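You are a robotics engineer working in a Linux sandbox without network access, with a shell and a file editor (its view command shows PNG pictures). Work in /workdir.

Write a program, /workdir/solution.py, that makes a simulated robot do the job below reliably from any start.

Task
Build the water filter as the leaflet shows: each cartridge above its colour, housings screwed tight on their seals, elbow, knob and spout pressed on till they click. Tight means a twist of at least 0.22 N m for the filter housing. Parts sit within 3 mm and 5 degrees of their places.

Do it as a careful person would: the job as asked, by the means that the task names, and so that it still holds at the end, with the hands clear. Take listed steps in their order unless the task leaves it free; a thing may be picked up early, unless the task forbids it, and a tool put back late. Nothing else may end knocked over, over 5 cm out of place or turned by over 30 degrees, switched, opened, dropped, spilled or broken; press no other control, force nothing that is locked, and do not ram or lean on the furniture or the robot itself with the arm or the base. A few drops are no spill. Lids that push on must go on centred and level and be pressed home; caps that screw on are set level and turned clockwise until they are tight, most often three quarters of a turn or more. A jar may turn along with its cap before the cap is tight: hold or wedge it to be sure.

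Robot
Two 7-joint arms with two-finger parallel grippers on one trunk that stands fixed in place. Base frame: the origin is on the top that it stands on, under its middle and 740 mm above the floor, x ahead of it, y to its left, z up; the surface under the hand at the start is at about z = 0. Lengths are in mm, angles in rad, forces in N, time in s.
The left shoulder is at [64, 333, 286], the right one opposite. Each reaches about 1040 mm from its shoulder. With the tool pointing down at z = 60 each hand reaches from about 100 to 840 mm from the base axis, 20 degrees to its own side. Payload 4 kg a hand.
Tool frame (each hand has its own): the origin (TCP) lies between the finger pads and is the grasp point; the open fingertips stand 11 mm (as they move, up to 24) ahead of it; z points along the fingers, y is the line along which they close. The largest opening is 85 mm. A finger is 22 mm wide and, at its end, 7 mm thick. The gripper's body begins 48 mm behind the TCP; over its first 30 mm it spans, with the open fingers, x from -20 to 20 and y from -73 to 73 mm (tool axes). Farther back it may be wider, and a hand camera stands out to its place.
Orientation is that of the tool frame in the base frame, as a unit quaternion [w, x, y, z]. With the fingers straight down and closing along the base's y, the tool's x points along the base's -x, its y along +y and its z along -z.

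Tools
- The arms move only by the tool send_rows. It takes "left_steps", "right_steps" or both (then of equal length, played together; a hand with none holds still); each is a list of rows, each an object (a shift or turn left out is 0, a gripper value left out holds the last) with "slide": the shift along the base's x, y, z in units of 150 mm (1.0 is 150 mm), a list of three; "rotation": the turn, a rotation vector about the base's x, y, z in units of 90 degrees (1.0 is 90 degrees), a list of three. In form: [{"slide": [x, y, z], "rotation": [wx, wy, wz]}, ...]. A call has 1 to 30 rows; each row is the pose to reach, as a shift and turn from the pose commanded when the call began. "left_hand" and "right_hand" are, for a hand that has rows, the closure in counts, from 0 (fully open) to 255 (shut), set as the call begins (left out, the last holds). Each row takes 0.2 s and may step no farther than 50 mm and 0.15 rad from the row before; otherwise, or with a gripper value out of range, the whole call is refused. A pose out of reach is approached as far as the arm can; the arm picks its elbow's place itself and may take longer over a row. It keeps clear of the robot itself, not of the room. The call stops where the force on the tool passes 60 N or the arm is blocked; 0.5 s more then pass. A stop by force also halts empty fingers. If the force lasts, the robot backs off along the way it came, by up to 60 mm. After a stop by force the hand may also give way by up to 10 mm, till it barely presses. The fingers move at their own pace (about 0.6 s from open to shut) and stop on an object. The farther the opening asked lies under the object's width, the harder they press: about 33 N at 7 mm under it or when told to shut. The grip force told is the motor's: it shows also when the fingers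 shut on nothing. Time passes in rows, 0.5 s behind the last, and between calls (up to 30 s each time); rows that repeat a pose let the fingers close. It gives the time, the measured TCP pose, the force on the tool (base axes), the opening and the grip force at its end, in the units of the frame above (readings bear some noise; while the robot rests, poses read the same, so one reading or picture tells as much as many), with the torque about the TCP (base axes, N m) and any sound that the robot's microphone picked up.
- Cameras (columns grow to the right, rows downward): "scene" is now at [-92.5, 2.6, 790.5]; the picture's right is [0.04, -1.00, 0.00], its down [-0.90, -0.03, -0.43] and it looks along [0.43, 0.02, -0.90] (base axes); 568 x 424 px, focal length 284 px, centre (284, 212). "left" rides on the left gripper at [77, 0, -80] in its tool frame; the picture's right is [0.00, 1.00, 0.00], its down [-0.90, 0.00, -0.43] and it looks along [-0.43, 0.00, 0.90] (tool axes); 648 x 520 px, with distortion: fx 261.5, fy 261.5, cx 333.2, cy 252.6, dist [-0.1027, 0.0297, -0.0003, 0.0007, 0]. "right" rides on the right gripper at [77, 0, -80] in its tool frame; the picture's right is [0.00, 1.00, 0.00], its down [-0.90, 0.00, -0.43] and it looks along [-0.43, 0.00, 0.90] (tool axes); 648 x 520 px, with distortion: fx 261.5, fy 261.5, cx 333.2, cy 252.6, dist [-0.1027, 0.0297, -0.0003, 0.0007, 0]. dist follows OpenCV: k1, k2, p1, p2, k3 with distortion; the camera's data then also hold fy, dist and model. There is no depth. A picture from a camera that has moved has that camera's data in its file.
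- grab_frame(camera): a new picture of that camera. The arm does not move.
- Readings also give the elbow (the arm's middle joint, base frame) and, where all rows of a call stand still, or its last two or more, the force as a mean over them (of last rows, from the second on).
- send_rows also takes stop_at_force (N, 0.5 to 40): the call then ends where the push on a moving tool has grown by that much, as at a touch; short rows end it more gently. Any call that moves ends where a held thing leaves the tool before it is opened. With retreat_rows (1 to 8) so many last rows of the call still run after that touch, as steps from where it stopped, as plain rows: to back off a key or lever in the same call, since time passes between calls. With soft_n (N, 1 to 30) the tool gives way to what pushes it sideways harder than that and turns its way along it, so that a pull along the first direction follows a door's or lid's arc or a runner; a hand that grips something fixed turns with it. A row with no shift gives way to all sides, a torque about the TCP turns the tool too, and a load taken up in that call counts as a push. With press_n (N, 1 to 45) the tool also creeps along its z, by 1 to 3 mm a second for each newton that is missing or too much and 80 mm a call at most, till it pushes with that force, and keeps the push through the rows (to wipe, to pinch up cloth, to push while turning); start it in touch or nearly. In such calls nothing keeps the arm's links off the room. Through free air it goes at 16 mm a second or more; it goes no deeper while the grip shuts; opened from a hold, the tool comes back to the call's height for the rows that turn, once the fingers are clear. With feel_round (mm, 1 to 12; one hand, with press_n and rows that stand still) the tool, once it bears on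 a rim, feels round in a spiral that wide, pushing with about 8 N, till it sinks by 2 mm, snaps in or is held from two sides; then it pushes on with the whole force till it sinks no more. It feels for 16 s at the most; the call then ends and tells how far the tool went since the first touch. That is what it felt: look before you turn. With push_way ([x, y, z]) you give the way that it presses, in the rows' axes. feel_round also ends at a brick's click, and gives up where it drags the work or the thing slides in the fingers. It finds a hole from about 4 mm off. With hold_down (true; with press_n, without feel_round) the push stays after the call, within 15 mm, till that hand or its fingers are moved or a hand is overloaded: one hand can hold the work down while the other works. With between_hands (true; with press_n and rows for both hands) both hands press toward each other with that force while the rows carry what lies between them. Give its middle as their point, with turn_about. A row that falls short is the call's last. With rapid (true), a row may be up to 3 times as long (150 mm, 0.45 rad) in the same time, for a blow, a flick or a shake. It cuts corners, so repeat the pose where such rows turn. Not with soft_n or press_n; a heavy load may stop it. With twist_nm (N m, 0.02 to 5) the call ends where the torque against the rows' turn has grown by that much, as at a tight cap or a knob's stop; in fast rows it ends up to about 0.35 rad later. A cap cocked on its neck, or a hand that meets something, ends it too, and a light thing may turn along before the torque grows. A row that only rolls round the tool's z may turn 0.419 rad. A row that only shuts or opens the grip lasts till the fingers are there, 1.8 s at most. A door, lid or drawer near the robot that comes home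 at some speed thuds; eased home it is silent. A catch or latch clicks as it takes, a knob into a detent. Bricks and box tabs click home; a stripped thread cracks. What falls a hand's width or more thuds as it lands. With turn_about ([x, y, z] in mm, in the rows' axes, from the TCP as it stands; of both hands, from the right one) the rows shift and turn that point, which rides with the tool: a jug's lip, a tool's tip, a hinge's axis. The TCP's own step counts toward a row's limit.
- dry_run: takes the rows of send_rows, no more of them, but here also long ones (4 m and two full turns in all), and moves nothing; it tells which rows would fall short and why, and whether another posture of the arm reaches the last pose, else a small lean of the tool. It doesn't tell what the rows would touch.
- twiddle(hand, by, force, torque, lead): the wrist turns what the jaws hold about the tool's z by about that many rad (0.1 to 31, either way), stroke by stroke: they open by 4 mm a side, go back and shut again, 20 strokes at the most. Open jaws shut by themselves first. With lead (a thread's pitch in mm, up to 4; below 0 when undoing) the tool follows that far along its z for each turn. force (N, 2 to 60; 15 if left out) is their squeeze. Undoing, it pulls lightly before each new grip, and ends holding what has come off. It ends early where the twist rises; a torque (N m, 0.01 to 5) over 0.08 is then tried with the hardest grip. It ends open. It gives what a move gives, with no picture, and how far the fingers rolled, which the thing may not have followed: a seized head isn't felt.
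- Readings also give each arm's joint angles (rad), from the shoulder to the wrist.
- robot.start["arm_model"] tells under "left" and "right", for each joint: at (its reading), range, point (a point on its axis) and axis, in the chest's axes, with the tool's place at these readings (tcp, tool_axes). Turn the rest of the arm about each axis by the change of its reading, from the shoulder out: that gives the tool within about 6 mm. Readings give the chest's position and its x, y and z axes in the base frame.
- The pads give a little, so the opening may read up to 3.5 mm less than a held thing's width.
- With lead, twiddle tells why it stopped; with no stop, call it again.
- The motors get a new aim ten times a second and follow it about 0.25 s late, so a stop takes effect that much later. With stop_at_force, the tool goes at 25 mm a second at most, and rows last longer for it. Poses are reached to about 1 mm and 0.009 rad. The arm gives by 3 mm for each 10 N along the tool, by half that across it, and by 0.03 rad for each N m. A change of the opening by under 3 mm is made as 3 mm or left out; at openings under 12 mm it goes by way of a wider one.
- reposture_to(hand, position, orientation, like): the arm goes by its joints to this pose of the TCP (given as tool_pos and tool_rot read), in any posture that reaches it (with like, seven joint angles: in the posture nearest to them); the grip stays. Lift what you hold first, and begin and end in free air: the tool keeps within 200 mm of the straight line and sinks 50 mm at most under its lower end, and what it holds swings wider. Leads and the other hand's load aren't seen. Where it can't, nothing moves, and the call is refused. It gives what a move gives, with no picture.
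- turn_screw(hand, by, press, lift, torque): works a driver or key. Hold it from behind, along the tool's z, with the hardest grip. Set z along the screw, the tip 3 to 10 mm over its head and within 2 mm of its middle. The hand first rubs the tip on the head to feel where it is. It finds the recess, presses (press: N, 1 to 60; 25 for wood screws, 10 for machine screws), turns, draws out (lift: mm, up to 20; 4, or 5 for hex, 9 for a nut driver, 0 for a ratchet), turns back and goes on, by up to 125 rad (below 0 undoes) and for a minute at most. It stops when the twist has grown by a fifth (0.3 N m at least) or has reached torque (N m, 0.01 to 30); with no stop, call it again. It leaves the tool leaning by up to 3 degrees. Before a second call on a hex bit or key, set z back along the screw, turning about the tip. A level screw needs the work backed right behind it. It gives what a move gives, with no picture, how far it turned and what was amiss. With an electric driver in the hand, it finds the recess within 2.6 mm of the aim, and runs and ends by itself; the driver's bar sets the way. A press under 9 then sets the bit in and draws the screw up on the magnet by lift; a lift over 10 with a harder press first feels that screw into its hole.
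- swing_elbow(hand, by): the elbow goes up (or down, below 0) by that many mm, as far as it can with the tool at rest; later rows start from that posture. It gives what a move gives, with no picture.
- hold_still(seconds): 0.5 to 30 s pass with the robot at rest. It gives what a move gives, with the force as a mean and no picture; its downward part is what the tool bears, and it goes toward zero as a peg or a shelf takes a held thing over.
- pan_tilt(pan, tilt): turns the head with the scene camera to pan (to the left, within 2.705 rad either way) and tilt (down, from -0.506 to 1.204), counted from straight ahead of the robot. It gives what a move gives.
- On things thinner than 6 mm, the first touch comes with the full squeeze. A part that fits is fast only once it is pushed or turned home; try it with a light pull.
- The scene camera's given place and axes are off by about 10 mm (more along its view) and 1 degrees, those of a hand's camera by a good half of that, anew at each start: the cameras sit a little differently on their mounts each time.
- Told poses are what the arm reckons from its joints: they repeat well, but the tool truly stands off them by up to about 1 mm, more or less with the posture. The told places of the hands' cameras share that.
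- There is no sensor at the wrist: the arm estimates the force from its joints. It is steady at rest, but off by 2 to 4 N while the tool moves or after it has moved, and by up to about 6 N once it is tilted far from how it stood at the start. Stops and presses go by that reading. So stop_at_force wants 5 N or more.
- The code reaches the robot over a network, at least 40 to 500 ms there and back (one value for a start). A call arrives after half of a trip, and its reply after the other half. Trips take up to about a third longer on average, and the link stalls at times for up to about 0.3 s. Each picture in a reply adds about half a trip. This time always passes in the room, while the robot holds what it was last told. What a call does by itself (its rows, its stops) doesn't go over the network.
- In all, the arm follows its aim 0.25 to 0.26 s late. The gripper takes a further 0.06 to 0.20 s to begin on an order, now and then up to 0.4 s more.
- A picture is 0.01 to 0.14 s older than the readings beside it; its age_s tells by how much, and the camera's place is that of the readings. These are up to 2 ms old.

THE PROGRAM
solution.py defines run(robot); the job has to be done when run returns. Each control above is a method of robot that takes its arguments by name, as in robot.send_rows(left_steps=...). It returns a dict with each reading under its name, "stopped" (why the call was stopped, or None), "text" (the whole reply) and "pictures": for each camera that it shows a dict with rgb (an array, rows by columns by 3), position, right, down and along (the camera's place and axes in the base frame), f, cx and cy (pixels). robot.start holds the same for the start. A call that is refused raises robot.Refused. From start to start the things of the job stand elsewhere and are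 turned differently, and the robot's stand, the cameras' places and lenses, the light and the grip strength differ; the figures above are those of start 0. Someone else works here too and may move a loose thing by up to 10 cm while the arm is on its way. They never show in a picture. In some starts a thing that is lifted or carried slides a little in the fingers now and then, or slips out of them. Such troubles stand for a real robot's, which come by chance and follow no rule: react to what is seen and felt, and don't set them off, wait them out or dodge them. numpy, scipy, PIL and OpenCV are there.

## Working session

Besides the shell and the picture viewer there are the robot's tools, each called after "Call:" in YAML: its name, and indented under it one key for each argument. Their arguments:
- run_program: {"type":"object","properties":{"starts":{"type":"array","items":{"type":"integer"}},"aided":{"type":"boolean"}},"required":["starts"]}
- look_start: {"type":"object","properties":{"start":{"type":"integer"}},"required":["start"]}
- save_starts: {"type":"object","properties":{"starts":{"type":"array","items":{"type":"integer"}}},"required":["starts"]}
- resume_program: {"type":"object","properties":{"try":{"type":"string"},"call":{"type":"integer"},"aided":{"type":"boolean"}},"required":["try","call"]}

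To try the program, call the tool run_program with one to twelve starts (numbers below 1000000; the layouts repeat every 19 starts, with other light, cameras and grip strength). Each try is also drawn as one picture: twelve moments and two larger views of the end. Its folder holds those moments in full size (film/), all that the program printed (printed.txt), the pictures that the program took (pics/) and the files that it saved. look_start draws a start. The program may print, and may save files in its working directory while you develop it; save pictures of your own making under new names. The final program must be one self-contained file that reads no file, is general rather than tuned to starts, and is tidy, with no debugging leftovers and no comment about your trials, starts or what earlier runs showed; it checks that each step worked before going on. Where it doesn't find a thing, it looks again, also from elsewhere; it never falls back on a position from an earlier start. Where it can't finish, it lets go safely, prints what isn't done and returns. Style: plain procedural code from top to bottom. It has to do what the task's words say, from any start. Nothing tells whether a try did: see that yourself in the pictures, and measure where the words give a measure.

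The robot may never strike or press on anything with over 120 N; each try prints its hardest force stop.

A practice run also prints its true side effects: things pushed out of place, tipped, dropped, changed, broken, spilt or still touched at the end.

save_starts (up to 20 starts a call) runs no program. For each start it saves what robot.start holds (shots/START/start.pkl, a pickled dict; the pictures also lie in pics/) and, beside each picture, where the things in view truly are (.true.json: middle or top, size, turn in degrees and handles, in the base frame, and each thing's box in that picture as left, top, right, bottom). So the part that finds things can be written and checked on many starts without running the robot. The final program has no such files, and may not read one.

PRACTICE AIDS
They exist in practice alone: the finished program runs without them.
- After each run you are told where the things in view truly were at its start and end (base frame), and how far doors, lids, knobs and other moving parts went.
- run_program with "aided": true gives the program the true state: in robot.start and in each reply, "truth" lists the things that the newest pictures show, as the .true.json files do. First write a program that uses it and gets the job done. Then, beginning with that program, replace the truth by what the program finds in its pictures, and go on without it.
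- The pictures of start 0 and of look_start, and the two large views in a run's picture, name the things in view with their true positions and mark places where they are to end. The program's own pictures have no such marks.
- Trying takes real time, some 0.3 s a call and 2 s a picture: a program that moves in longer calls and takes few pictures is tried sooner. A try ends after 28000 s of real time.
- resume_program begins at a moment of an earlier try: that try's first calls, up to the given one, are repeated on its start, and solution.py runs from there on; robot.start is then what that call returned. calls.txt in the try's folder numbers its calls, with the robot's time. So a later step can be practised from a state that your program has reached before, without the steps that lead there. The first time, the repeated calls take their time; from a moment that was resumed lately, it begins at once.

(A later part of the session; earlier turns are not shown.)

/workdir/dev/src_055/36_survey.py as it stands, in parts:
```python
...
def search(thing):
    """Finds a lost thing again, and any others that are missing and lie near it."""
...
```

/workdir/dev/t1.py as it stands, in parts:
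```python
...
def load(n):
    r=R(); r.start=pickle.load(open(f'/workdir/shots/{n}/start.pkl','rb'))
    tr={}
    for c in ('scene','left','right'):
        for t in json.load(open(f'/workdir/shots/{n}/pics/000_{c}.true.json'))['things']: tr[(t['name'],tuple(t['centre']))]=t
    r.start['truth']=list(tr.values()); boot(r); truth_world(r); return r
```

```bash
cd /workdir/dev; cat src/10_shapes.py; cat dbg.py
```

```text
"""Builds the water filter: seals, cartridges, housings, knob, elbow and spout, in the leaflet's order.

Lengths are in mm. A pose is a 4 x 4 matrix. A part's own frame has its origin at the end that goes
down and z up along its axis; x points along the elbow's branch and the spout's hook.
"""
from functools import cache
from itertools import product
from types import SimpleNamespace

import cv2
import numpy as np
from scipy import ndimage
from scipy.spatial.transform import Rotation

HANDS = ("left", "right")
UP = np.array([0.0, 0.0, 1.0])
S = SimpleNamespace()  # what the robot knows in the current run


class Record(SimpleNamespace):
    """Fields that are equal only to themselves."""
    __eq__, __hash__ = object.__eq__, object.__hash__


class Setback(Exception):
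    """A step that did not work and may be tried again."""


# ---------------------------------------------------------------- poses

def shift(x=0.0, y=0.0, z=0.0):
    pose = np.eye(4)
    pose[:3, 3] = x, y, z
    return pose


def turn(axis, degrees):
    pose = np.eye(4)
    pose[:3, :3] = Rotation.from_euler(axis, degrees, degrees=True).as_matrix()
    return pose


def twist(six):
    """The pose for a shift and a rotation vector, the latter in hundredths of a radian."""
    pose = shift(*six[:3])
    pose[:3, :3] = cv2.Rodrigues(np.asarray(six[3:6], float) / 100)[0]
    return pose


def inverse(pose):
    return np.linalg.inv(pose)


def place(pose, points):
    return points @ np.swapaxes(pose[..., :3, :3], -1, -2) + pose[..., None, :3, 3]


def unit(vector):
    return vector / (np.linalg.norm(vector, axis=-1, keepdims=True) + 1e-12)


def frame_along(origin, axis):
    """A frame with z along the axis and x level."""
    z = unit(np.asarray(axis, float))
    x = unit(np.cross(UP, z)) if abs(z[2]) < 0.999 else unit(np.array([1.0, 0, 0]) - z[0] * z)
    pose = shift(*origin)
    pose[:3, :3] = np.c_[x, np.cross(z, x), z]
    return pose


def heading(vector):
    return np.degrees(np.arctan2(vector[1], vector[0]))


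def angle_between(a, b):
    return np.degrees(np.arccos(np.clip(unit(a) @ unit(b), -1, 1)))


# ---------------------------------------------------------------- shapes

def turned(profile, pose=np.eye(4), sides=40):
    """A convex piece turned from (radius, height) pairs: its hull points and a cylinder round it."""
    a = np.arange(sides) * 2 * np.pi / sides
    points = np.vstack([np.c_[r * np.cos(a), r * np.sin(a), np.full(sides, z)] for r, z in profile])
    radius, (low, high) = max(r for r, _ in profile), (profile[0][1], profile[-1][1])
    return SimpleNamespace(points=place(pose, points), pose=pose @ shift(z=(low + high) / 2),
                           half=np.array([radius, (high - low) / 2]), link=False)


def rod(a, b, radius, sides=20):
    a, b = np.array(a, float), np.array(b, float)
    return turned([(radius, 0), (radius, np.linalg.norm(b - a))], frame_along(a, b - a), sides)


def rim(x, y, z, radius):
    return turned([(radius, 0)], shift(x, y, z))


def block(low, high, pose=np.eye(4), rounded=0.0):
    corners = np.stack(np.meshgrid(*zip(low, high)), -1).reshape(-1, 3).astype(float)
    middle = corners.mean(0)
    if rounded:
        ball = unit(np.stack(np.meshgrid(*[(0, 1, 2.4)] * 3), -1).reshape(-1, 3)[1:])
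        corners = np.vstack([corner + np.sign(corner - middle) * (ball - 1) * rounded for corner in corners])
    return SimpleNamespace(points=place(pose, corners), pose=pose @ shift(*middle), half=np.subtract(high, low) / 2, link=False)


def chain(points, radius):
    """Rods from point to point, whose ends show no edges."""
    links = [rod(a, b, radius, 16) for a, b in zip(points, points[1:])]
    for link in links:
        link.link = True
    return links


ROUND = ("seal", "cartridge", "housing", "knob")
HOOK = [(26 - 26 * np.cos(a), 0, 99.5 + 26 * np.sin(a)) for a in np.linspace(0, np.pi, 9)]
LOOP = [(25 * np.cos(a), 25 * np.sin(a), 2.7) for a in np.linspace(0, 2 * np.pi, 21)]
SHAPES = {
    "seal": chain(LOOP, 2.8),
    "cartridge": [turned([(16.5, 0), (16.5, 6)]), turned([(16, 6), (16, 74)]), turned([(16.5, 74), (16.5, 80)])],
    "housing": [turned([(27.2, 0), (27.2, 17.5)]), turned([(24.7, 17.5), (24.7, 80.5), (22.5, 87.8), (18.5, 91.5)])],
    "knob": [turned([(13.1, 0), (13.1, 21.8), (11.5, 23)])],
    "elbow": [turned([(4, 0), (4.7, 1), (4.7, 13.4)], sides=20), turned([(8.6, 13.4), (8.6, 39.5), (6.9, 41.3)]),
              rod((0, 0, 31.8), (25.7, 0, 31.8), 6.5)],
    "spout": [turned([(3.8, 0), (4.5, 1), (4.5, 14)], sides=20), turned([(11.4, 14), (11.4, 41), (5, 45)]),
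              *chain([(0, 0, 45), *HOOK, (52, 0, 87.5)], 4.4)],
}

# The base's frame lies on the table under its middle: x to the back, y towards the inlet.
DECK, NECK_TOP = 34.0, 50.0
NECKS = (85.0, 0.0, -85.0)
INLET, STEM, OUTLET = (0.0, 143.0), (-24.0, -143.0), (24.0, -145.0)
SHAPES["base"] = [block((-44.3, -164.3, 3), (44.3, 164.3, DECK), rounded=2.2),
                  *[rod((0, y, DECK), (0, y, NECK_TOP), 21.4, 40) for y in NECKS],
                  *[rod((*spot, DECK), (*spot, NECK_TOP), 11.7, 40) for spot in (INLET, OUTLET)],
                  rod((*STEM, 37), (*STEM, NECK_TOP), 3.4)]

# The seal board has two rails under each seal, and at each end a socket that a stem can stand in.
STANDS, STAND_TOP, RAIL_TOP, STEM_LENGTH = (150.0, -150.0), 24.0, 16.0, 13.0
SHAPES["board"] = [block((-33.3, -169.4, 0), (33.3, 169.4, 8.5)),
                   *[rod((0, y, 8.5), (0, y, STAND_TOP), 12.8, 40) for y in STANDS],
                   *[block((x - 2.4, y - 30, 8.5), (x + 2.4, y + 30, RAIL_TOP)) for x in (-10.2, 10.2) for y in NECKS]]

# The rims of holes, which show in pictures besides the outlines.
RIMS = {
    "base": [rim(*INLET, NECK_TOP, 5.6), rim(*OUTLET, NECK_TOP, 6.5), *[rim(0, y, NECK_TOP, 17.9) for y in NECKS]],
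    "board": [rim(0, y, STAND_TOP, 5.4) for y in STANDS],
    "cartridge": [rim(0, 0, z, 5) for z in (1.5, 78.5)],
}


@cache
def points_of(kind):
    return np.vstack([piece.points for piece in SHAPES[kind]])


def depth_field(piece, pose, points):
    """The signed distance of the points from a piece of a thing that has this pose."""
    own = pose @ piece.pose
    local = (points - own[:3, 3]) @ own[:3, :3]
    if len(piece.half) == 2:
        local = np.stack([np.hypot(local[..., 0], local[..., 1]), local[..., 2]], -1)
    out = np.abs(local) - piece.half
    return np.linalg.norm(np.maximum(out, 0), axis=-1) + np.minimum(out.max(-1), 0)


def balls_of(kind):
    """Spheres (x, y, z, radius) that roughly fill a part."""
    balls = []
    for piece in SHAPES[kind]:
        radius, half = piece.half
        reach = max(half - 0.6 * radius, 0)
        for z in np.linspace(-reach, reach, int(2 * reach / radius) + 2):
            balls.append([*place(piece.pose, np.array([[0, 0, z]]))[0], radius])
    return np.array(balls)



# ---- dev instrumentation (never in the final build)
import pickle, time
np.set_printoptions(precision=2,suppress=True,linewidth=200)
DBG=SimpleNamespace(f=None,truth={},log=[],t0=time.time(),n=0,pic=0,notes=[])
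TRUE_NAME={'housing':'filter housing','seal':'housing seal','white cartridge':'sediment cartridge','black cartridge':'carbon cartridge','orange cartridge':'mineral cartridge','knob':'valve knob','elbow':'inlet elbow','spout':'swivel spout'}
def note(text,thing=None,pose=None,share=0):
    if DBG.f is None: DBG.f=open('dbg.txt','w')
    s=f"{DBG.n:4d} p{DBG.pic:03d} {S.read.get('clock',0):6.1f} {text}"
    if thing is not None:
        DBG.notes.append(dict(n=DBG.n,pic=DBG.pic,text=text,name=thing.name,kind=thing.kind,pose=pose,share=share,world=[(t.kind,t.name,t.pose) for t in S.things],held={h:(t.kind,t.name,t.in_hand,t.width) for h,t in S.held.items() if t}))
        s+=f' {thing.name}'
        if pose is not None:
            m=(pose@shift(*{'elbow':(8.75,0,21),'spout':(22.5,0,65),'base':(0,0,25),'board':(0,0,12),'housing':(0,0,46),'cartridge':(0,0,40),'knob':(0,0,11.5),'seal':(0,0,2.5)}[thing.kind]))[:3,3]
            s+=f" {share:.2f} at {m[0]:.1f},{m[1]:.1f},{m[2]:.1f} tilt {angle_between(pose[:3,2],UP):.1f} yaw {heading(pose[:3,0]):.1f}"
            c=DBG.truth.get(TRUE_NAME.get(thing.name,thing.name))
            if c:
                t=min(c,key=lambda t:np.linalg.norm(m-t['centre'])); d=m-t['centre']
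                s+=f" | err {d[0]:.1f},{d[1]:.1f},{d[2]:.1f} true tilt {t['tilt']} yaw {t['yaw']}"
    DBG.f.write(s+'\n'); DBG.f.flush()
def note_call(name,a,r):
    h=a.get('hand') or ('left' if 'left_steps' in a else 'right')
    opts={k:v for k,v in a.items() if k in('press_n','feel_round','stop_at_force','by','left_hand','right_hand')}
    if r.get('stopped') or r.get('heard') or 'press_n' in a or name=='twiddle' or a.get(h+'_hand')==255:
        note(f"  {name} {h} {opts} p {r[h+'_tool_pos']} F {r[h+'_contact_force']} w {r[h+'_grip_width']} {r.get('heard') or ''} {str(r.get('stopped') or '')[:110]} {r.get('fingers rolled','')}")
class Rec:
    def __init__(s,robot):
        s._r=robot; s.start=robot.start; s.Refused=robot.Refused; DBG.log.append(dict(name='start',args={},out=robot.start)); s.see(robot.start,True)
    def see(s,r,keep):
        new={}
        for t in r.get('truth') or []: new.setdefault(t['name'],[]).append(t)
        for k,v in new.items(): DBG.truth[k]=v+[u for u in DBG.truth.get(k,[]) if len(v)<3 and k in('filter housing','housing seal') and all(np.linalg.norm(np.subtract(u['centre'],w['centre']))>5 for w in v)][:3-len(v)]
    def __getattr__(s,n):
        f=getattr(s._r,n)
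        def g(**k):
            DBG.n+=1
            try: r=f(**k)
            except s.Refused as e:
                DBG.log.append(dict(name=n,args=k,out=None,err=str(e))); note('  REFUSED '+str(e)[:150]); raise
            if n=='grab_frame': DBG.pic=DBG.n; s.see(r,False)
            o=dict(r)
            if o.get('pictures'): o['pictures']={c:{**p,'rgb':cv2.imencode('.png',p['rgb'])[1]} for c,p in o['pictures'].items()}
            DBG.log.append(dict(name=n,args=k,out=o)); return r
        return g
_run=run
def run(robot):
    try: _run(Rec(robot))
    finally:
        pickle.dump(DBG.log,open('log.pkl','wb')); pickle.dump(dict(notes=DBG.notes,mounts=S.mounts,wall=getattr(S,'wall',0),heights=getattr(S,'dev_heights',None),base_place=getattr(S,'base_place',None)),open('notes.pkl','wb')); print('real',round(time.time()-DBG.t0),'cpu',round(time.process_time()))
```

Call:
run_program:
  starts: [100,101,102,103,104,105,106,107,108,109,110,111]
  aided: true

```text
start 100: the program ran to its end; ended at 1776 s after 1013 calls; force stops 0; side effects: none; picture: runs/055_start100/film.png
truly, at the start (base frame, mm): housing seal middle [249.0, 151.0, 19.0], turned -89.0 degrees; sediment cartridge middle [136.0, 12.0, 40.0], turned 61.0 degrees; housing seal middle [251.0, 66.0, 19.0], turned -89.0 degrees; carbon cartridge middle [174.0, -157.0, 40.0], turned 36.0 degrees; housing seal middle [253.0, -19.0, 19.0], turned -89.0 degrees; mineral cartridge middle [252.0, -164.0, 40.0], turned 157.0 degrees; filter housing middle [202.0, 408.0, 26.0], turned -37.0 degrees; filter housing middle [140.0, 125.0, 26.0], turned 68.0 degrees; filter housing middle [372.0, 378.0, 26.0], turned -2.0 degrees; inlet elbow middle [461.0, 290.0, 8.0], turned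 -116.0 degrees; valve knob middle [160.0, -91.0, 12.0], turned 24.0 degrees; swivel spout middle [481.0, 4.0, 9.0], turned -120.0 degrees; filter base middle [365.0, 60.0, 25.0], turned -90.0 degrees; filter leaflet middle [609.0, 60.0, 133.0], turned -90.0 degrees; seal board middle [251.0, 66.0, 12.0], turned -89.0 degrees
truly, at the end (base frame, mm): housing seal middle [366.0, -25.0, 36.0], turned -89.0 degrees; sediment cartridge middle [365.0, 145.0, 74.0], turned 142.0 degrees; carbon cartridge middle [365.0, 60.0, 74.0], turned 87.0 degrees; housing seal middle [365.0, 61.0, 36.0], turned -86.0 degrees; mineral cartridge middle [365.0, -24.0, 74.0], turned 177.0 degrees; filter housing middle [365.0, 145.0, 85.0], turned 120.0 degrees; filter housing middle [365.0, -25.0, 85.0], turned 87.0 degrees; filter housing middle [365.0, 60.0, 85.0], turned -154.0 degrees; inlet elbow middle [357.0, 203.0, 57.0], turned -89.0 degrees; valve knob middle [341.0, -83.0, 50.0], turned 26.0 degrees; swivel spout middle [366.0, -85.0, 101.0], turned -90.0 degrees
real 2358 cpu 316

start 101: the program ran to its end; ended at 1898 s after 1019 calls; force stops 0; side effects: none; picture: runs/055_start101/film.png
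truly, at the start (base frame, mm): housing seal middle [245.0, 159.0, 19.0], turned -85.0 degrees; sediment cartridge middle [466.0, 33.0, 40.0], turned -56.0 degrees; housing seal middle [253.0, 74.0, 19.0], turned -85.0 degrees; carbon cartridge middle [457.0, -37.0, 40.0], turned -64.0 degrees; housing seal middle [261.0, -10.0, 19.0], turned -85.0 degrees; mineral cartridge middle [167.0, 189.0, 40.0], turned 163.0 degrees; filter housing middle [427.0, 382.0, 26.0], turned 69.0 degrees; filter housing middle [248.0, 343.0, 26.0], turned 98.0 degrees; filter housing middle [269.0, 458.0, 26.0], turned 41.0 degrees; inlet elbow middle [465.0, 442.0, 8.0], turned -85.0 degrees; valve knob middle [402.0, -169.0, 12.0], turned -65.0 degrees; swivel spout middle [466.0, -116.0, 9.0], turned -140.0 degrees; filter base middle [365.0, 110.0, 25.0], turned -90.0 degrees; filter leaflet middle [609.0, 110.0, 133.0], turned -90.0 degrees; seal board middle [253.0, 74.0, 12.0], turned -85.0 degrees
truly, at the end (base frame, mm): sediment cartridge middle [363.0, 195.0, 74.0], turned -29.0 degrees; carbon cartridge middle [363.0, 110.0, 74.0], turned -42.0 degrees; mineral cartridge middle [364.0, 26.0, 74.0], turned 120.0 degrees; filter housing middle [364.0, 110.0, 85.0], turned 25.0 degrees; filter housing middle [363.0, 195.0, 85.0], turned -58.0 degrees; filter housing middle [364.0, 25.0, 85.0], turned 6.0 degrees; inlet elbow middle [354.0, 253.0, 57.0], turned -89.0 degrees; valve knob middle [341.0, -33.0, 50.0], turned -61.0 degrees; swivel spout middle [366.0, -35.0, 101.0], turned -89.0 degrees
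real 2400 cpu 324

start 102: the program ran to its end; ended at 1797 s after 1024 calls; force stops 0; side effects: none; picture: runs/055_start102/film.png
truly, at the start (base frame, mm): housing seal middle [259.0, 87.0, 19.0], turned -95.0 degrees; sediment cartridge middle [440.0, -222.0, 40.0], turned 141.0 degrees; housing seal middle [251.0, 3.0, 19.0], turned -95.0 degrees; carbon cartridge middle [75.0, -200.0, 40.0], turned -174.0 degrees; housing seal middle [244.0, -82.0, 19.0], turned -95.0 degrees; mineral cartridge middle [451.0, -15.0, 40.0], turned 119.0 degrees; filter housing middle [399.0, 299.0, 26.0], turned 140.0 degrees; filter housing middle [377.0, 418.0, 26.0], turned -110.0 degrees; filter housing middle [197.0, 302.0, 26.0], turned -49.0 degrees; inlet elbow middle [248.0, 192.0, 9.0], turned 52.0 degrees; valve knob middle [319.0, -246.0, 12.0], turned -57.0 degrees; swivel spout middle [160.0, 70.0, 9.0], turned 17.0 degrees; filter leaflet middle [609.0, 60.0, 133.0], turned -90.0 degrees; filter base middle [365.0, 60.0, 25.0], turned -90.0 degrees; tap cover middle [400.0, -335.0, 19.0], turned -90.0 degrees; seal board middle [251.0, 3.0, 12.0], turned -95.0 degrees
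truly, at the end (base frame, mm): housing seal middle [363.0, 145.0, 36.0], turned -92.0 degrees; sediment cartridge middle [363.0, 145.0, 74.0], turned -178.0 degrees; housing seal middle [363.0, 60.0, 36.0], turned -66.0 degrees; carbon cartridge middle [364.0, 60.0, 74.0], turned 102.0 degrees; housing seal middle [364.0, -25.0, 36.0], turned -95.0 degrees; mineral cartridge middle [363.0, -24.0, 74.0], turned 120.0 degrees; filter housing middle [364.0, -25.0, 85.0], turned -127.0 degrees; filter housing middle [364.0, 60.0, 85.0], turned -117.0 degrees; filter housing middle [364.0, 145.0, 85.0], turned 163.0 degrees; inlet elbow middle [355.0, 203.0, 57.0], turned -90.0 degrees; valve knob middle [340.0, -83.0, 50.0], turned 6.0 degrees; swivel spout middle [365.0, -85.0, 101.0], turned -89.0 degrees
housing: the housing is not where it was
real 2317 cpu 303

start 103: the program ran to its end; ended at 1745 s after 1059 calls; force stops 0; side effects: none; picture: runs/055_start103/film.png
truly, at the start (base frame, mm): housing seal middle [222.0, 162.0, 19.0], turned -86.0 degrees; sediment cartridge middle [395.0, -168.0, 40.0], turned -13.0 degrees; housing seal middle [228.0, 78.0, 19.0], turned -86.0 degrees; carbon cartridge middle [113.0, -53.0, 40.0], turned -97.0 degrees; housing seal middle [233.0, -7.0, 19.0], turned -86.0 degrees; mineral cartridge middle [454.0, -16.0, 40.0], turned -169.0 degrees; filter housing middle [179.0, 319.0, 26.0], turned 28.0 degrees; filter housing middle [441.0, 399.0, 26.0], turned -60.0 degrees; filter housing middle [316.0, 407.0, 26.0], turned 145.0 degrees; inlet elbow middle [341.0, 294.0, 8.0], turned -56.0 degrees; valve knob middle [366.0, -248.0, 12.0], turned 32.0 degrees; swivel spout middle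 [276.0, -237.0, 9.0], turned -166.0 degrees; filter base middle [365.0, 60.0, 25.0], turned -90.0 degrees; filter leaflet middle [607.0, 84.0, 133.0], turned -87.0 degrees; seal board middle [228.0, 78.0, 12.0], turned -86.0 degrees
truly, at the end (base frame, mm): sediment cartridge middle [364.0, 145.0, 74.0], turned 11.0 degrees; housing seal middle [365.0, 145.0, 36.0], turned -56.0 degrees; carbon cartridge middle [365.0, 60.0, 74.0], turned -99.0 degrees; mineral cartridge middle [365.0, -25.0, 74.0], turned -179.0 degrees; filter housing middle [365.0, 145.0, 85.0], turned 37.0 degrees; filter housing middle [365.0, -25.0, 85.0], turned 91.0 degrees; filter housing middle [365.0, 60.0, 85.0], turned -8.0 degrees; inlet elbow middle [357.0, 203.0, 57.0], turned -92.0 degrees; valve knob middle [341.0, -83.0, 50.0], turned 63.0 degrees; swivel spout middle [366.0, -86.0, 101.0], turned -89.0 degrees
housing: the housing is not where it was
real 2378 cpu 330

start 104: the program ran to its end; ended at 1740 s after 999 calls; force stops 0; side effects: none; picture: runs/055_start104/film.png
truly, at the start (base frame, mm): housing seal middle [256.0, 164.0, 19.0], turned -91.0 degrees; sediment cartridge middle [42.0, -188.0, 40.0], turned 129.0 degrees; housing seal middle [254.0, 79.0, 19.0], turned -91.0 degrees; carbon cartridge middle [146.0, -1.0, 40.0], turned 163.0 degrees; housing seal middle [253.0, -6.0, 19.0], turned -91.0 degrees; mineral cartridge middle [453.0, 205.0, 40.0], turned 147.0 degrees; filter housing middle [348.0, 316.0, 26.0], turned 180.0 degrees; filter housing middle [140.0, 197.0, 26.0], turned 55.0 degrees; filter housing middle [191.0, 365.0, 26.0], turned 33.0 degrees; inlet elbow middle [265.0, 433.0, 8.0], turned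 150.0 degrees; valve knob middle [428.0, -154.0, 12.0], turned 20.0 degrees; swivel spout middle [112.0, -147.0, 9.0], turned 48.0 degrees; filter base middle [365.0, 60.0, 25.0], turned -90.0 degrees; seal board middle [254.0, 79.0, 12.0], turned -91.0 degrees; filter leaflet middle [605.0, 116.0, 133.0], turned -94.0 degrees; tap cover middle [400.0, -335.0, 19.0], turned -90.0 degrees
truly, at the end (base frame, mm): housing seal middle [364.0, -25.0, 36.0], turned -91.0 degrees; sediment cartridge middle [363.0, 146.0, 74.0], turned 170.0 degrees; housing seal middle [363.0, 147.0, 36.0], turned -58.0 degrees; carbon cartridge middle [364.0, 61.0, 74.0], turned -148.0 degrees; housing seal middle [363.0, 62.0, 36.0], turned -56.0 degrees; mineral cartridge middle [363.0, -24.0, 74.0], turned 119.0 degrees; filter housing middle [363.0, 146.0, 85.0], turned -170.0 degrees; filter housing middle [364.0, -24.0, 85.0], turned 76.0 degrees; filter housing middle [364.0, 61.0, 85.0], turned 122.0 degrees; inlet elbow middle [354.0, 204.0, 57.0], turned -90.0 degrees; valve knob middle [340.0, -82.0, 50.0], turned 82.0 degrees; swivel spout middle [366.0, -84.0, 101.0], turned -90.0 degrees
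real 2238 cpu 291

start 105: the program ran to its end; ended at 1998 s after 1072 calls; force stops 0; side effects: none; picture: runs/055_start105/film.png
truly, at the start (base frame, mm): housing seal middle [195.0, 295.0, 19.0], turned -90.0 degrees; sediment cartridge middle [113.0, -3.0, 40.0], turned -119.0 degrees; housing seal middle [195.0, 210.0, 19.0], turned -90.0 degrees; carbon cartridge middle [72.0, -132.0, 40.0], turned -10.0 degrees; housing seal middle [195.0, 125.0, 19.0], turned -90.0 degrees; mineral cartridge middle [252.0, 11.0, 40.0], turned -90.0 degrees; filter housing middle [262.0, 431.0, 26.0], turned -93.0 degrees; filter housing middle [406.0, 548.0, 26.0], turned -110.0 degrees; inlet elbow middle [217.0, 592.0, 8.0], turned 94.0 degrees; valve knob middle [75.0, 198.0, 12.0], turned -154.0 degrees; swivel spout middle [306.0, -25.0, 9.0], turned -142.0 degrees; filter leaflet middle [496.0, 165.0, 133.0], turned -91.0 degrees; tap cover middle [350.0, -185.0, 19.0], turned -90.0 degrees; filter base middle [315.0, 210.0, 25.0], turned -90.0 degrees; knurled clamp ring middle [270.0, -190.0, 12.0], turned -90.0 degrees; new tap cartridge middle [193.0, -195.0, 37.0], turned -90.0 degrees
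truly, at the end (base frame, mm): housing seal middle [315.0, 124.0, 36.0], turned -116.0 degrees; sediment cartridge middle [315.0, 295.0, 74.0], turned -180.0 degrees; housing seal middle [315.0, 295.0, 36.0], turned -63.0 degrees; carbon cartridge middle [314.0, 209.0, 74.0], turned 58.0 degrees; housing seal middle [315.0, 210.0, 36.0], turned -63.0 degrees; mineral cartridge middle [315.0, 124.0, 74.0], turned -81.0 degrees; filter housing middle [315.0, 125.0, 85.0], turned 177.0 degrees; filter housing middle [314.0, 295.0, 85.0], turned 163.0 degrees; filter housing middle [315.0, 210.0, 85.0], turned 15.0 degrees; inlet elbow middle [306.0, 353.0, 57.0], turned -89.0 degrees; valve knob middle [291.0, 67.0, 50.0], turned 178.0 degrees; swivel spout middle [317.0, 65.0, 101.0], turned -90.0 degrees
housing: the housing is not where it was
real 2381 cpu 312

start 106: the program ran to its end; ended at 1600 s after 939 calls; force stops 0; side effects: none; picture: runs/055_start106/film.png
truly, at the start (base frame, mm): housing seal middle [249.0, 166.0, 19.0], turned -93.0 degrees; sediment cartridge middle [447.0, -5.0, 40.0], turned -99.0 degrees; housing seal middle [245.0, 81.0, 19.0], turned -93.0 degrees; carbon cartridge middle [475.0, 163.0, 40.0], turned 100.0 degrees; housing seal middle [241.0, -4.0, 19.0], turned -93.0 degrees; mineral cartridge middle [332.0, -108.0, 40.0], turned 110.0 degrees; filter housing middle [238.0, 408.0, 26.0], turned 103.0 degrees; filter housing middle [444.0, 356.0, 26.0], turned -93.0 degrees; filter housing middle [413.0, 468.0, 26.0], turned -15.0 degrees; inlet elbow middle [144.0, 17.0, 8.0], turned 135.0 degrees; valve knob middle [194.0, -148.0, 12.0], turned -132.0 degrees; swivel spout middle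 [299.0, -188.0, 9.0], turned 98.0 degrees; filter base middle [365.0, 110.0, 25.0], turned -90.0 degrees; seal board middle [245.0, 81.0, 12.0], turned -93.0 degrees; filter leaflet middle [621.0, 121.0, 133.0], turned -90.0 degrees
truly, at the end (base frame, mm): housing seal middle [364.0, 110.0, 36.0], turned -68.0 degrees; sediment cartridge middle [364.0, 196.0, 74.0], turned -67.0 degrees; housing seal middle [363.0, 196.0, 36.0], turned -67.0 degrees; carbon cartridge middle [365.0, 110.0, 74.0], turned 95.0 degrees; housing seal middle [364.0, 26.0, 36.0], turned -66.0 degrees; mineral cartridge middle [365.0, 25.0, 74.0], turned 122.0 degrees; filter housing middle [365.0, 26.0, 85.0], turned -166.0 degrees; filter housing middle [364.0, 196.0, 85.0], turned 107.0 degrees; filter housing middle [364.0, 111.0, 85.0], turned 109.0 degrees; inlet elbow middle [355.0, 254.0, 57.0], turned -91.0 degrees; valve knob middle [341.0, -33.0, 50.0], turned -123.0 degrees; swivel spout middle [366.0, -35.0, 101.0], turned -89.0 degrees
real 2248 cpu 291

start 107: the program ran to its end; ended at 1732 s after 1056 calls; force stops 0; side effects: none; picture: runs/055_start107/film.png
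truly, at the start (base frame, mm): housing seal middle [259.0, 341.0, 19.0], turned -97.0 degrees; sediment cartridge middle [231.0, -17.0, 40.0], turned -178.0 degrees; housing seal middle [249.0, 257.0, 19.0], turned -97.0 degrees; carbon cartridge middle [58.0, 140.0, 40.0], turned 47.0 degrees; housing seal middle [238.0, 172.0, 19.0], turned -97.0 degrees; mineral cartridge middle [468.0, 354.0, 40.0], turned -8.0 degrees; filter housing middle [337.0, 494.0, 26.0], turned 5.0 degrees; filter housing middle [140.0, 494.0, 26.0], turned 20.0 degrees; filter housing middle [459.0, 435.0, 26.0], turned -23.0 degrees; inlet elbow middle [473.0, 514.0, 8.0], turned 41.0 degrees; valve knob middle [146.0, 278.0, 12.0], turned -62.0 degrees; swivel spout middle [448.0, 43.0, 9.0], turned 21.0 degrees; filter base middle [365.0, 260.0, 25.0], turned -90.0 degrees; filter leaflet middle [609.0, 260.0, 133.0], turned -90.0 degrees; seal board middle [249.0, 257.0, 12.0], turned -97.0 degrees; tap cover middle [400.0, -135.0, 19.0], turned -90.0 degrees
truly, at the end (base frame, mm): housing seal middle [366.0, 261.0, 36.0], turned -68.0 degrees; sediment cartridge middle [365.0, 345.0, 74.0], turned -98.0 degrees; housing seal middle [365.0, 346.0, 36.0], turned -72.0 degrees; carbon cartridge middle [365.0, 260.0, 74.0], turned 2.0 degrees; housing seal middle [365.0, 175.0, 36.0], turned -72.0 degrees; mineral cartridge middle [365.0, 175.0, 74.0], turned -32.0 degrees; filter housing middle [365.0, 260.0, 85.0], turned 97.0 degrees; filter housing middle [365.0, 345.0, 85.0], turned 95.0 degrees; filter housing middle [365.0, 175.0, 85.0], turned 115.0 degrees; inlet elbow middle [356.0, 403.0, 57.0], turned -90.0 degrees; valve knob middle [341.0, 117.0, 50.0], turned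 -127.0 degrees; swivel spout middle [367.0, 115.0, 101.0], turned -90.0 degrees
housing: the housing is not where it was
real 2321 cpu 332

start 108: the program ran to its end; ended at 2223 s after 1225 calls; force stops 0; side effects: none; picture: runs/055_start108/film.png
truly, at the start (base frame, mm): housing seal middle [206.0, 182.0, 19.0], turned -89.0 degrees; sediment cartridge middle [273.0, -163.0, 40.0], turned 15.0 degrees; housing seal middle [208.0, 97.0, 19.0], turned -89.0 degrees; carbon cartridge middle [36.0, -102.0, 40.0], turned 139.0 degrees; housing seal middle [209.0, 12.0, 19.0], turned -89.0 degrees; mineral cartridge middle [98.0, -10.0, 40.0], turned -78.0 degrees; filter housing middle [274.0, 348.0, 26.0], turned -154.0 degrees; filter housing middle [232.0, 451.0, 26.0], turned -19.0 degrees; filter housing middle [512.0, 392.0, 26.0], turned 164.0 degrees; inlet elbow middle [334.0, 494.0, 8.0], turned 110.0 degrees; valve knob middle [132.0, -144.0, 12.0], turned 168.0 degrees; swivel spout middle [383.0, 29.0, 9.0], turned 77.0 degrees; filter base middle [315.0, 110.0, 25.0], turned -90.0 degrees; filter leaflet middle [567.0, 96.0, 133.0], turned -87.0 degrees; seal board middle [208.0, 97.0, 12.0], turned -89.0 degrees; tap cover middle [350.0, -285.0, 19.0], turned -90.0 degrees
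truly, at the end (base frame, mm): sediment cartridge middle [316.0, 195.0, 74.0], turned 71.0 degrees; housing seal middle [315.0, 196.0, 36.0], turned 25.0 degrees; carbon cartridge middle [316.0, 111.0, 74.0], turned -139.0 degrees; mineral cartridge middle [316.0, 26.0, 74.0], turned -26.0 degrees; filter housing middle [315.0, 111.0, 85.0], turned -108.0 degrees; filter housing middle [315.0, 196.0, 85.0], turned 69.0 degrees; filter housing middle [316.0, 26.0, 85.0], turned -36.0 degrees; inlet elbow middle [306.0, 254.0, 57.0], turned -92.0 degrees; valve knob middle [292.0, -32.0, 50.0], turned -129.0 degrees; swivel spout middle [317.0, -35.0, 101.0], turned -89.0 degrees
housing: the housing is not where it was
real 2544 cpu 360

start 109: the program ran to its end; ended at 1603 s after 872 calls; force stops 0; side effects: none; picture: runs/055_start109/film.png
truly, at the start (base frame, mm): housing seal middle [247.0, 342.0, 19.0], turned -89.0 degrees; sediment cartridge middle [442.0, 113.0, 40.0], turned 0.0 degrees; housing seal middle [248.0, 257.0, 19.0], turned -89.0 degrees; carbon cartridge middle [341.0, -9.0, 40.0], turned 151.0 degrees; housing seal middle [249.0, 172.0, 19.0], turned -89.0 degrees; mineral cartridge middle [456.0, 42.0, 40.0], turned 47.0 degrees; filter housing middle [324.0, 599.0, 26.0], turned -70.0 degrees; filter housing middle [143.0, 477.0, 26.0], turned -151.0 degrees; filter housing middle [265.0, 490.0, 26.0], turned 171.0 degrees; inlet elbow middle [161.0, 253.0, 8.0], turned 153.0 degrees; valve knob middle [332.0, -82.0, 12.0], turned -156.0 degrees; swivel spout middle [140.0, 98.0, 9.0], turned 75.0 degrees; filter leaflet middle [583.0, 328.0, 133.0], turned -88.0 degrees; tap cover middle [400.0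, -135.0, 19.0], turned -90.0 degrees; knurled clamp ring middle [320.0, -140.0, 12.0], turned -90.0 degrees; filter base middle [365.0, 260.0, 25.0], turned -90.0 degrees
truly, at the end (base frame, mm): housing seal middle [365.0, 260.0, 36.0], turned -75.0 degrees; sediment cartridge middle [365.0, 345.0, 74.0], turned 53.0 degrees; housing seal middle [366.0, 345.0, 36.0], turned -90.0 degrees; carbon cartridge middle [365.0, 260.0, 74.0], turned 173.0 degrees; housing seal middle [365.0, 174.0, 36.0], turned -60.0 degrees; mineral cartridge middle [365.0, 175.0, 74.0], turned 43.0 degrees; filter housing middle [365.0, 345.0, 85.0], turned 139.0 degrees; filter housing middle [365.0, 175.0, 85.0], turned 146.0 degrees; filter housing middle [365.0, 260.0, 85.0], turned 136.0 degrees; inlet elbow middle [356.0, 403.0, 57.0], turned -90.0 degrees; valve knob middle [341.0, 117.0, 50.0], turned 178.0 degrees; swivel spout middle [366.0, 115.0, 101.0], turned -90.0 degrees
real 2367 cpu 336

start 110: the program ran to its end; ended at 1823 s after 1054 calls; force stops 0; side effects: none; picture: runs/055_start110/film.png
truly, at the start (base frame, mm): housing seal middle [250.0, 130.0, 19.0], turned -92.0 degrees; sediment cartridge middle [451.0, -48.0, 40.0], turned 28.0 degrees; housing seal middle [247.0, 45.0, 19.0], turned -92.0 degrees; carbon cartridge middle [134.0, 93.0, 40.0], turned -75.0 degrees; housing seal middle [243.0, -40.0, 19.0], turned -92.0 degrees; mineral cartridge middle [134.0, -197.0, 40.0], turned 151.0 degrees; filter housing middle [402.0, 305.0, 26.0], turned -33.0 degrees; filter housing middle [363.0, 454.0, 26.0], turned -29.0 degrees; filter housing middle [313.0, 328.0, 26.0], turned -155.0 degrees; inlet elbow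 middle [208.0, 370.0, 8.0], turned 78.0 degrees; valve knob middle [401.0, -226.0, 12.0], turned 145.0 degrees; swivel spout middle [173.0, -18.0, 9.0], turned -135.0 degrees; filter base middle [365.0, 60.0, 25.0], turned -90.0 degrees; filter leaflet middle [595.0, 68.0, 133.0], turned -91.0 degrees; seal board middle [247.0, 45.0, 12.0], turned -92.0 degrees
truly, at the end (base frame, mm): housing seal middle [365.0, 60.0, 36.0], turned -92.0 degrees; sediment cartridge middle [364.0, 145.0, 74.0], turned 65.0 degrees; housing seal middle [365.0, 146.0, 36.0], turned -63.0 degrees; carbon cartridge middle [364.0, 60.0, 74.0], turned -118.0 degrees; housing seal middle [364.0, -25.0, 36.0], turned -63.0 degrees; mineral cartridge middle [364.0, -25.0, 74.0], turned -173.0 degrees; filter housing middle [364.0, -25.0, 85.0], turned -166.0 degrees; filter housing middle [365.0, 145.0, 85.0], turned 135.0 degrees; filter housing middle [364.0, 60.0, 85.0], turned -73.0 degrees; inlet elbow middle [356.0, 203.0, 57.0], turned -89.0 degrees; valve knob middle [340.0, -83.0, 50.0], turned -164.0 degrees; swivel spout middle [366.0, -84.0, 101.0], turned -92.0 degrees
housing: the housing is not where it was
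real 2328 cpu 299

start 111: the program ran to its end; ended at 1761 s after 1008 calls; force stops 0; side effects: none; picture: runs/055_start111/film.png
truly, at the start (base frame, mm): housing seal middle [251.0, 425.0, 19.0], turned -86.0 degrees; sediment cartridge middle [162.0, 334.0, 40.0], turned -50.0 degrees; housing seal middle [258.0, 340.0, 19.0], turned -86.0 degrees; carbon cartridge middle [301.0, 129.0, 40.0], turned 108.0 degrees; housing seal middle [264.0, 255.0, 19.0], turned -86.0 degrees; mineral cartridge middle [132.0, -38.0, 40.0], turned -131.0 degrees; filter housing middle [305.0, 665.0, 26.0], turned 106.0 degrees; filter housing middle [187.0, 701.0, 26.0], turned 85.0 degrees; inlet elbow middle [461.0, 424.0, 8.0], turned 178.0 degrees; valve knob middle [442.0, 62.0, 12.0], turned -48.0 degrees; swivel spout middle [367.0, 28.0, 9.0], turned -35.0 degrees; tap cover middle [428.0, -46.0, 19.0], turned -89.0 degrees; knurled clamp ring middle [348.0, -53.0, 12.0], turned -89.0 degrees; new tap cartridge middle [243.0, -45.0, 37.0], turned -90.0 degrees; tap handle middle [450.0, -145.0, 13.0], turned -90.0 degrees; slip washer middle [240.0, -110.0, 3.0], turned -90.0 degrees
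truly, at the end (base frame, mm): housing seal middle [365.0, 360.0, 36.0], turned -87.0 degrees; sediment cartridge middle [365.0, 445.0, 74.0], turned -107.0 degrees; housing seal middle [365.0, 445.0, 36.0], turned -58.0 degrees; carbon cartridge middle [364.0, 360.0, 74.0], turned 158.0 degrees; housing seal middle [364.0, 276.0, 36.0], turned -57.0 degrees; mineral cartridge middle [365.0, 276.0, 74.0], turned -60.0 degrees; filter housing middle [365.0, 275.0, 85.0], turned -167.0 degrees; filter housing middle [365.0, 360.0, 85.0], turned -109.0 degrees; filter housing middle [365.0, 445.0, 85.0], turned 140.0 degrees; inlet elbow middle [356.0, 504.0, 57.0], turned -92.0 degrees; valve knob middle [341.0, 217.0, 50.0], turned 14.0 degrees; swivel spout middle [366.0, 215.0, 101.0], turned -90.0 degrees
real 2331 cpu 327
```

```bash
cd /workdir; cat > dev/chk.py <<'E'
import sys,pickle,glob,re,collections
import numpy as np
from types import SimpleNamespace
for d in sorted(glob.glob(f'/workdir/runs/{sys.argv[1]}_start*')):
    try: L=pickle.load(open(d+'/log.pkl','rb')); N=pickle.load(open(d+'/notes.pkl','rb'))
    except Exception as e: print(d,e); continue
    wall=N['wall']; gap=1e9; at=None; st=collections.Counter(); heard=collections.Counter(); odd=[]; maxF=0
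    for i,c in enumerate(L):
        o=c['out']
        if not o: st['REFUSED '+c.get('err','')[:40]]+=1; continue
        if 'left_elbow' in o and wall-o['left_elbow'][1]<gap: gap,at=wall-o['left_elbow'][1],i
        if o.get('stopped'): st[c['name'][:7]+':'+re.sub(r'[\d.]+','#',str(o['stopped']))[:46]]+=1
        if o.get('heard'): heard[o['heard']]+=1
        t=o.get('text','')
        for w in ('leant','lean','blocked','hardest','ram','thud','crack'):
            if re.search(r'\b'+w,t): odd.append((i,w))
        for h in('left','right'):
            if h+'_contact_force' in o: maxF=max(maxF,np.linalg.norm(o[h+'_contact_force']))
    print(d[-12:],'elbow gap %.0f @%d maxF %.0f'%(gap,at,maxF),dict(heard),odd[:6]); print('     ',dict(st))
E
python dev/chk.py 055; grep -h SETBACK runs/055_start*/dbg.txt; grep -c SLID runs/055_start*/dbg.txt
```

```text
055_start100 elbow gap 109 @79 maxF 28 {'snap': 3} []
      {'twiddle:the twist at the wrist rose to the torque aske': 3, 'send_ro:stopped in row # (left hand): the force on the': 3}
055_start101 elbow gap 128 @120 maxF 29 {'snap': 3} []
      {'send_ro:stopped in row # (right hand): the force on th': 1, 'send_ro:stopped in row # (right hand): it sank and bea': 1, 'twiddle:the twist at the wrist rose to the torque aske': 3, 'send_ro:stopped in row # (left hand): the force on the': 3, 'send_ro:stopped in row # (left hand): it sank and bear': 1}
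055_start102 elbow gap 97 @559 maxF 25 {'snap': 3} []
      {'twiddle:the twist at the wrist rose to the torque aske': 3, 'send_ro:stopped in row # (left hand): the force on the': 3, 'send_ro:stopped in row # (left hand): it sank and bear': 1, 'send_ro:stopped in row # (right hand): the force on th': 1, 'send_ro:stopped in row # (right hand): it sank and bea': 1}
055_start103 elbow gap 128 @135 maxF 28 {'snap': 3} []
      {'send_ro:stopped in row # (left hand): the force on the': 3, 'send_ro:stopped in row # (left hand): it sank and bear': 2, 'twiddle:the twist at the wrist rose to the torque aske': 3}
055_start104 elbow gap 160 @195 maxF 24 {'snap': 3} []
      {'twiddle:the twist at the wrist rose to the torque aske': 3, 'send_ro:stopped in row # (right hand): the force on th': 2}
055_start105 elbow gap 117 @915 maxF 23 {'snap': 3} []
      {'send_ro:stopped in row # (left hand): the force on the': 4, 'send_ro:stopped in row # (left hand): it sank and bear': 1, 'twiddle:the twist at the wrist rose to the torque aske': 3, 'send_ro:stopped in row # (right hand): the force on th': 1}
055_start106 elbow gap 93 @602 maxF 22 {'snap': 3} []
      {'send_ro:stopped in row # (left hand): the force on the': 6, 'send_ro:stopped in row # (left hand): it sank and bear': 2, 'twiddle:the twist at the wrist rose to the torque aske': 3, 'send_ro:stopped in row # (right hand): the force on th': 1, 'send_ro:stopped in row # (right hand): it sank and bea': 1}
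055_start107 elbow gap 128 @876 maxF 28 {'snap': 3} []
      {'send_ro:stopped in row # (left hand): the force on the': 3, 'send_ro:stopped in row # (left hand): it sank and bear': 1, 'twiddle:the twist at the wrist rose to the torque aske': 3}
055_start108 elbow gap 110 @117 maxF 29 {'snap': 4, 'pop': 1} []
      {'twiddle:the twist at the wrist rose to the torque aske': 3, 'send_ro:stopped in row # (left hand): the force on the': 1, 'send_ro:stopped in row # (right hand): the force on th': 1, 'send_ro:stopped in row # (right hand): it sank and bea': 1}
055_start109 elbow gap 113 @501 maxF 29 {'snap': 3} []
      {'send_ro:stopped in row # (left hand): the force on the': 2, 'twiddle:the twist at the wrist rose to the torque aske': 3, 'send_ro:stopped in row # (right hand): the force on th': 1, 'REFUSED it found no way there; nothing moved': 2}
055_start110 elbow gap 86 @786 maxF 22 {'snap': 4, 'pop': 1} []
      {'twiddle:the twist at the wrist rose to the torque aske': 3, 'send_ro:stopped in row # (right hand): the force on th': 1, 'send_ro:stopped in row # (left hand): the force on the': 1}
055_start111 elbow gap 165 @434 maxF 24 {'snap': 3} []
      {'send_ro:stopped in row # (left hand): the force on the': 4, 'send_ro:stopped in row # (left hand): it sank and bear': 1, 'twiddle:the twist at the wrist rose to the torque aske': 3, 'send_ro:stopped in row # (right hand): the force on th': 1}
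 538 p538  928.1 SETBACK the housing is not where it was
 366 p366  607.7 SETBACK the housing is not where it was
 528 p528  993.7 SETBACK the housing is not where it was
 440 p440  736.3 SETBACK the housing is not where it was
 452 p452  840.0 SETBACK the housing is not where it was
 421 p421  696.2 SETBACK the housing is not where it was
runs/055_start100/dbg.txt:2
runs/055_start101/dbg.txt:5
runs/055_start102/dbg.txt:5
runs/055_start103/dbg.txt:10
runs/055_start104/dbg.txt:8
runs/055_start105/dbg.txt:5
runs/055_start106/dbg.txt:5
runs/055_start107/dbg.txt:7
runs/055_start108/dbg.txt:11
runs/055_start109/dbg.txt:1
runs/055_start110/dbg.txt:3
runs/055_start111/dbg.txt:4
```

```bash
cd /workdir; ls runs/055_start105; grep twiddle runs/055_start105/dbg.txt | cut -c1-220 | head -32; tail -5 runs/055_start105/printed.txt; tail -12 runs/055_start105/calls.txt
```

```text
calls.txt
dbg.txt
film
film.png
log.pkl
notes.pkl
pics
printed.txt
solution.py
 443 p435  799.8   twiddle left {'by': 1.5707963267948966} p [314.0, 294.1, 129.5] F [-0.1, 0.2, 0.7] w 74.9   1.571
 446 p435  810.9   twiddle left {'by': 1.5707963267948966} p [313.9, 295.1, 129.0] F [-0.1, -0.3, -0.5] w 74.9   1.571
 449 p435  821.8   twiddle left {'by': 1.5707963267948966} p [314.1, 294.9, 128.8] F [-1.0, 0.8, 0.6] w 74.9   1.571
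 452 p435  832.8   twiddle left {'by': 1.5707963267948966} p [314.1, 295.3, 128.8] F [-2.3, -1.3, 0.3] w 74.9   1.571
 455 p435  843.8   twiddle left {'by': 1.5707963267948966} p [313.9, 294.8, 128.8] F [-0.8, 0.2, 1.2] w 74.9   1.571
 458 p435  854.9   twiddle left {'by': 1.5707963267948966} p [314.0, 295.2, 128.7] F [-1.6, -0.1, 0.9] w 74.9   1.571
 461 p435  866.0   twiddle left {'by': 1.5707963267948966} p [314.0, 295.4, 127.5] F [-1.1, -0.1, 0.4] w 74.9   1.571
 464 p435  876.7   twiddle left {'by': 1.5707963267948966} p [313.9, 294.7, 126.9] F [-0.1, 0.0, -0.8] w 74.9   1.571
 467 p435  892.6   twiddle left {'by': 1.5707963267948966} p [313.8, 294.8, 126.6] F [-0.9, -0.5, 1.1] w 75.5  the twist at the wrist rose to the torque asked for 0.035
 592 p584 1105.4   twiddle right {'by': 1.5707963267948966} p [314.6, 210.5, 129.9] F [-0.5, 0.6, 0.3] w 74.9   1.571
 595 p584 1116.5   twiddle right {'by': 1.5707963267948966} p [313.9, 210.0, 128.7] F [-0.8, -0.5, 0.6] w 74.9   1.571
 598 p584 1127.5   twiddle right {'by': 1.5707963267948966} p [314.4, 210.1, 128.0] F [0.6, -1.5, -1.8] w 74.9   1.571
 601 p584 1138.4   twiddle right {'by': 1.5707963267948966} p [315.0, 210.5, 127.6] F [-0.5, -1.7, -0.2] w 74.9   1.571
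 604 p584 1149.4   twiddle right {'by': 1.5707963267948966} p [314.3, 209.9, 127.0] F [-1.2, 1.0, -1.1] w 74.9   1.571
 607 p584 1160.7   twiddle right {'by': 1.5707963267948966} p [314.0, 209.7, 126.3] F [-1.1, -0.1, 0.8] w 74.9   1.571
 610 p584 1171.6   twiddle right {'by': 1.5707963267948966} p [314.1, 210.4, 125.4] F [-1.7, -1.5, -0.8] w 74.9   1.571
 613 p584 1182.7   twiddle right {'by': 1.5707963267948966} p [314.4, 210.4, 124.2] F [-1.3, -0.5, 0.8] w 74.9   1.571
 616 p584 1198.5   twiddle right {'by': 1.5707963267948966} p [314.2, 210.1, 123.9] F [-2.7, -0.8, -1.5] w 74.9  the twist at the wrist rose to the torque asked for 0.035
 693 p685 1323.1   twiddle right {'by': 1.5707963267948966} p [314.7, 124.3, 129.4] F [-0.3, 1.0, -1.0] w 74.9   1.571
 696 p685 1334.0   twiddle right {'by': 1.5707963267948966} p [314.8, 124.6, 128.7] F [-0.7, -1.8, -0.1] w 74.9   1.571
 699 p685 1345.1   twiddle right {'by': 1.5707963267948966} p [314.6, 124.2, 128.4] F [-1.1, 0.1, -0.7] w 74.9   1.571
 702 p685 1356.0   twiddle right {'by': 1.5707963267948966} p [315.2, 125.3, 127.9] F [-0.8, -0.8, 0.8] w 74.9   1.571
 705 p685 1367.0   twiddle right {'by': 1.5707963267948966} p [315.0, 125.0, 127.2] F [-0.7, 1.0, -1.6] w 74.9   1.571
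 708 p685 1377.9   twiddle right {'by': 1.5707963267948966} p [314.9, 124.8, 126.7] F [-1.3, -0.3, -0.8] w 74.9   1.571
 711 p685 1389.0   twiddle right {'by': 1.5707963267948966} p [314.9, 124.9, 125.8] F [0.6, -1.7, 0.4] w 74.9   1.571
 714 p685 1400.2   twiddle right {'by': 1.5707963267948966} p [314.8, 124.9, 124.7] F [-0.4, 0.1, -1.5] w 74.9   1.571
 717 p685 1415.8   twiddle right {'by': 1.5707963267948966} p [315.2, 124.5, 125.0] F [-2.8, -0.8, -0.3] w 76.2  the twist at the wrist rose to the torque asked for 0.035
housing: the housing is not where it was
real 2381 cpu 312
1061 1969.4 s reposture_to
1062 1970.9 s reposture_to
1063 1972.6 s reposture_to
1064 1974.1 s reposture_to
1065 1975.7 s reposture_to
1066 1975.9 s grab_frame
1067 1989.3 s reposture_to
1068 1991.0 s reposture_to
1069 1992.5 s reposture_to
1070 1994.1 s reposture_to
1071 1995.7 s reposture_to
1072 1997.4 s reposture_to
```

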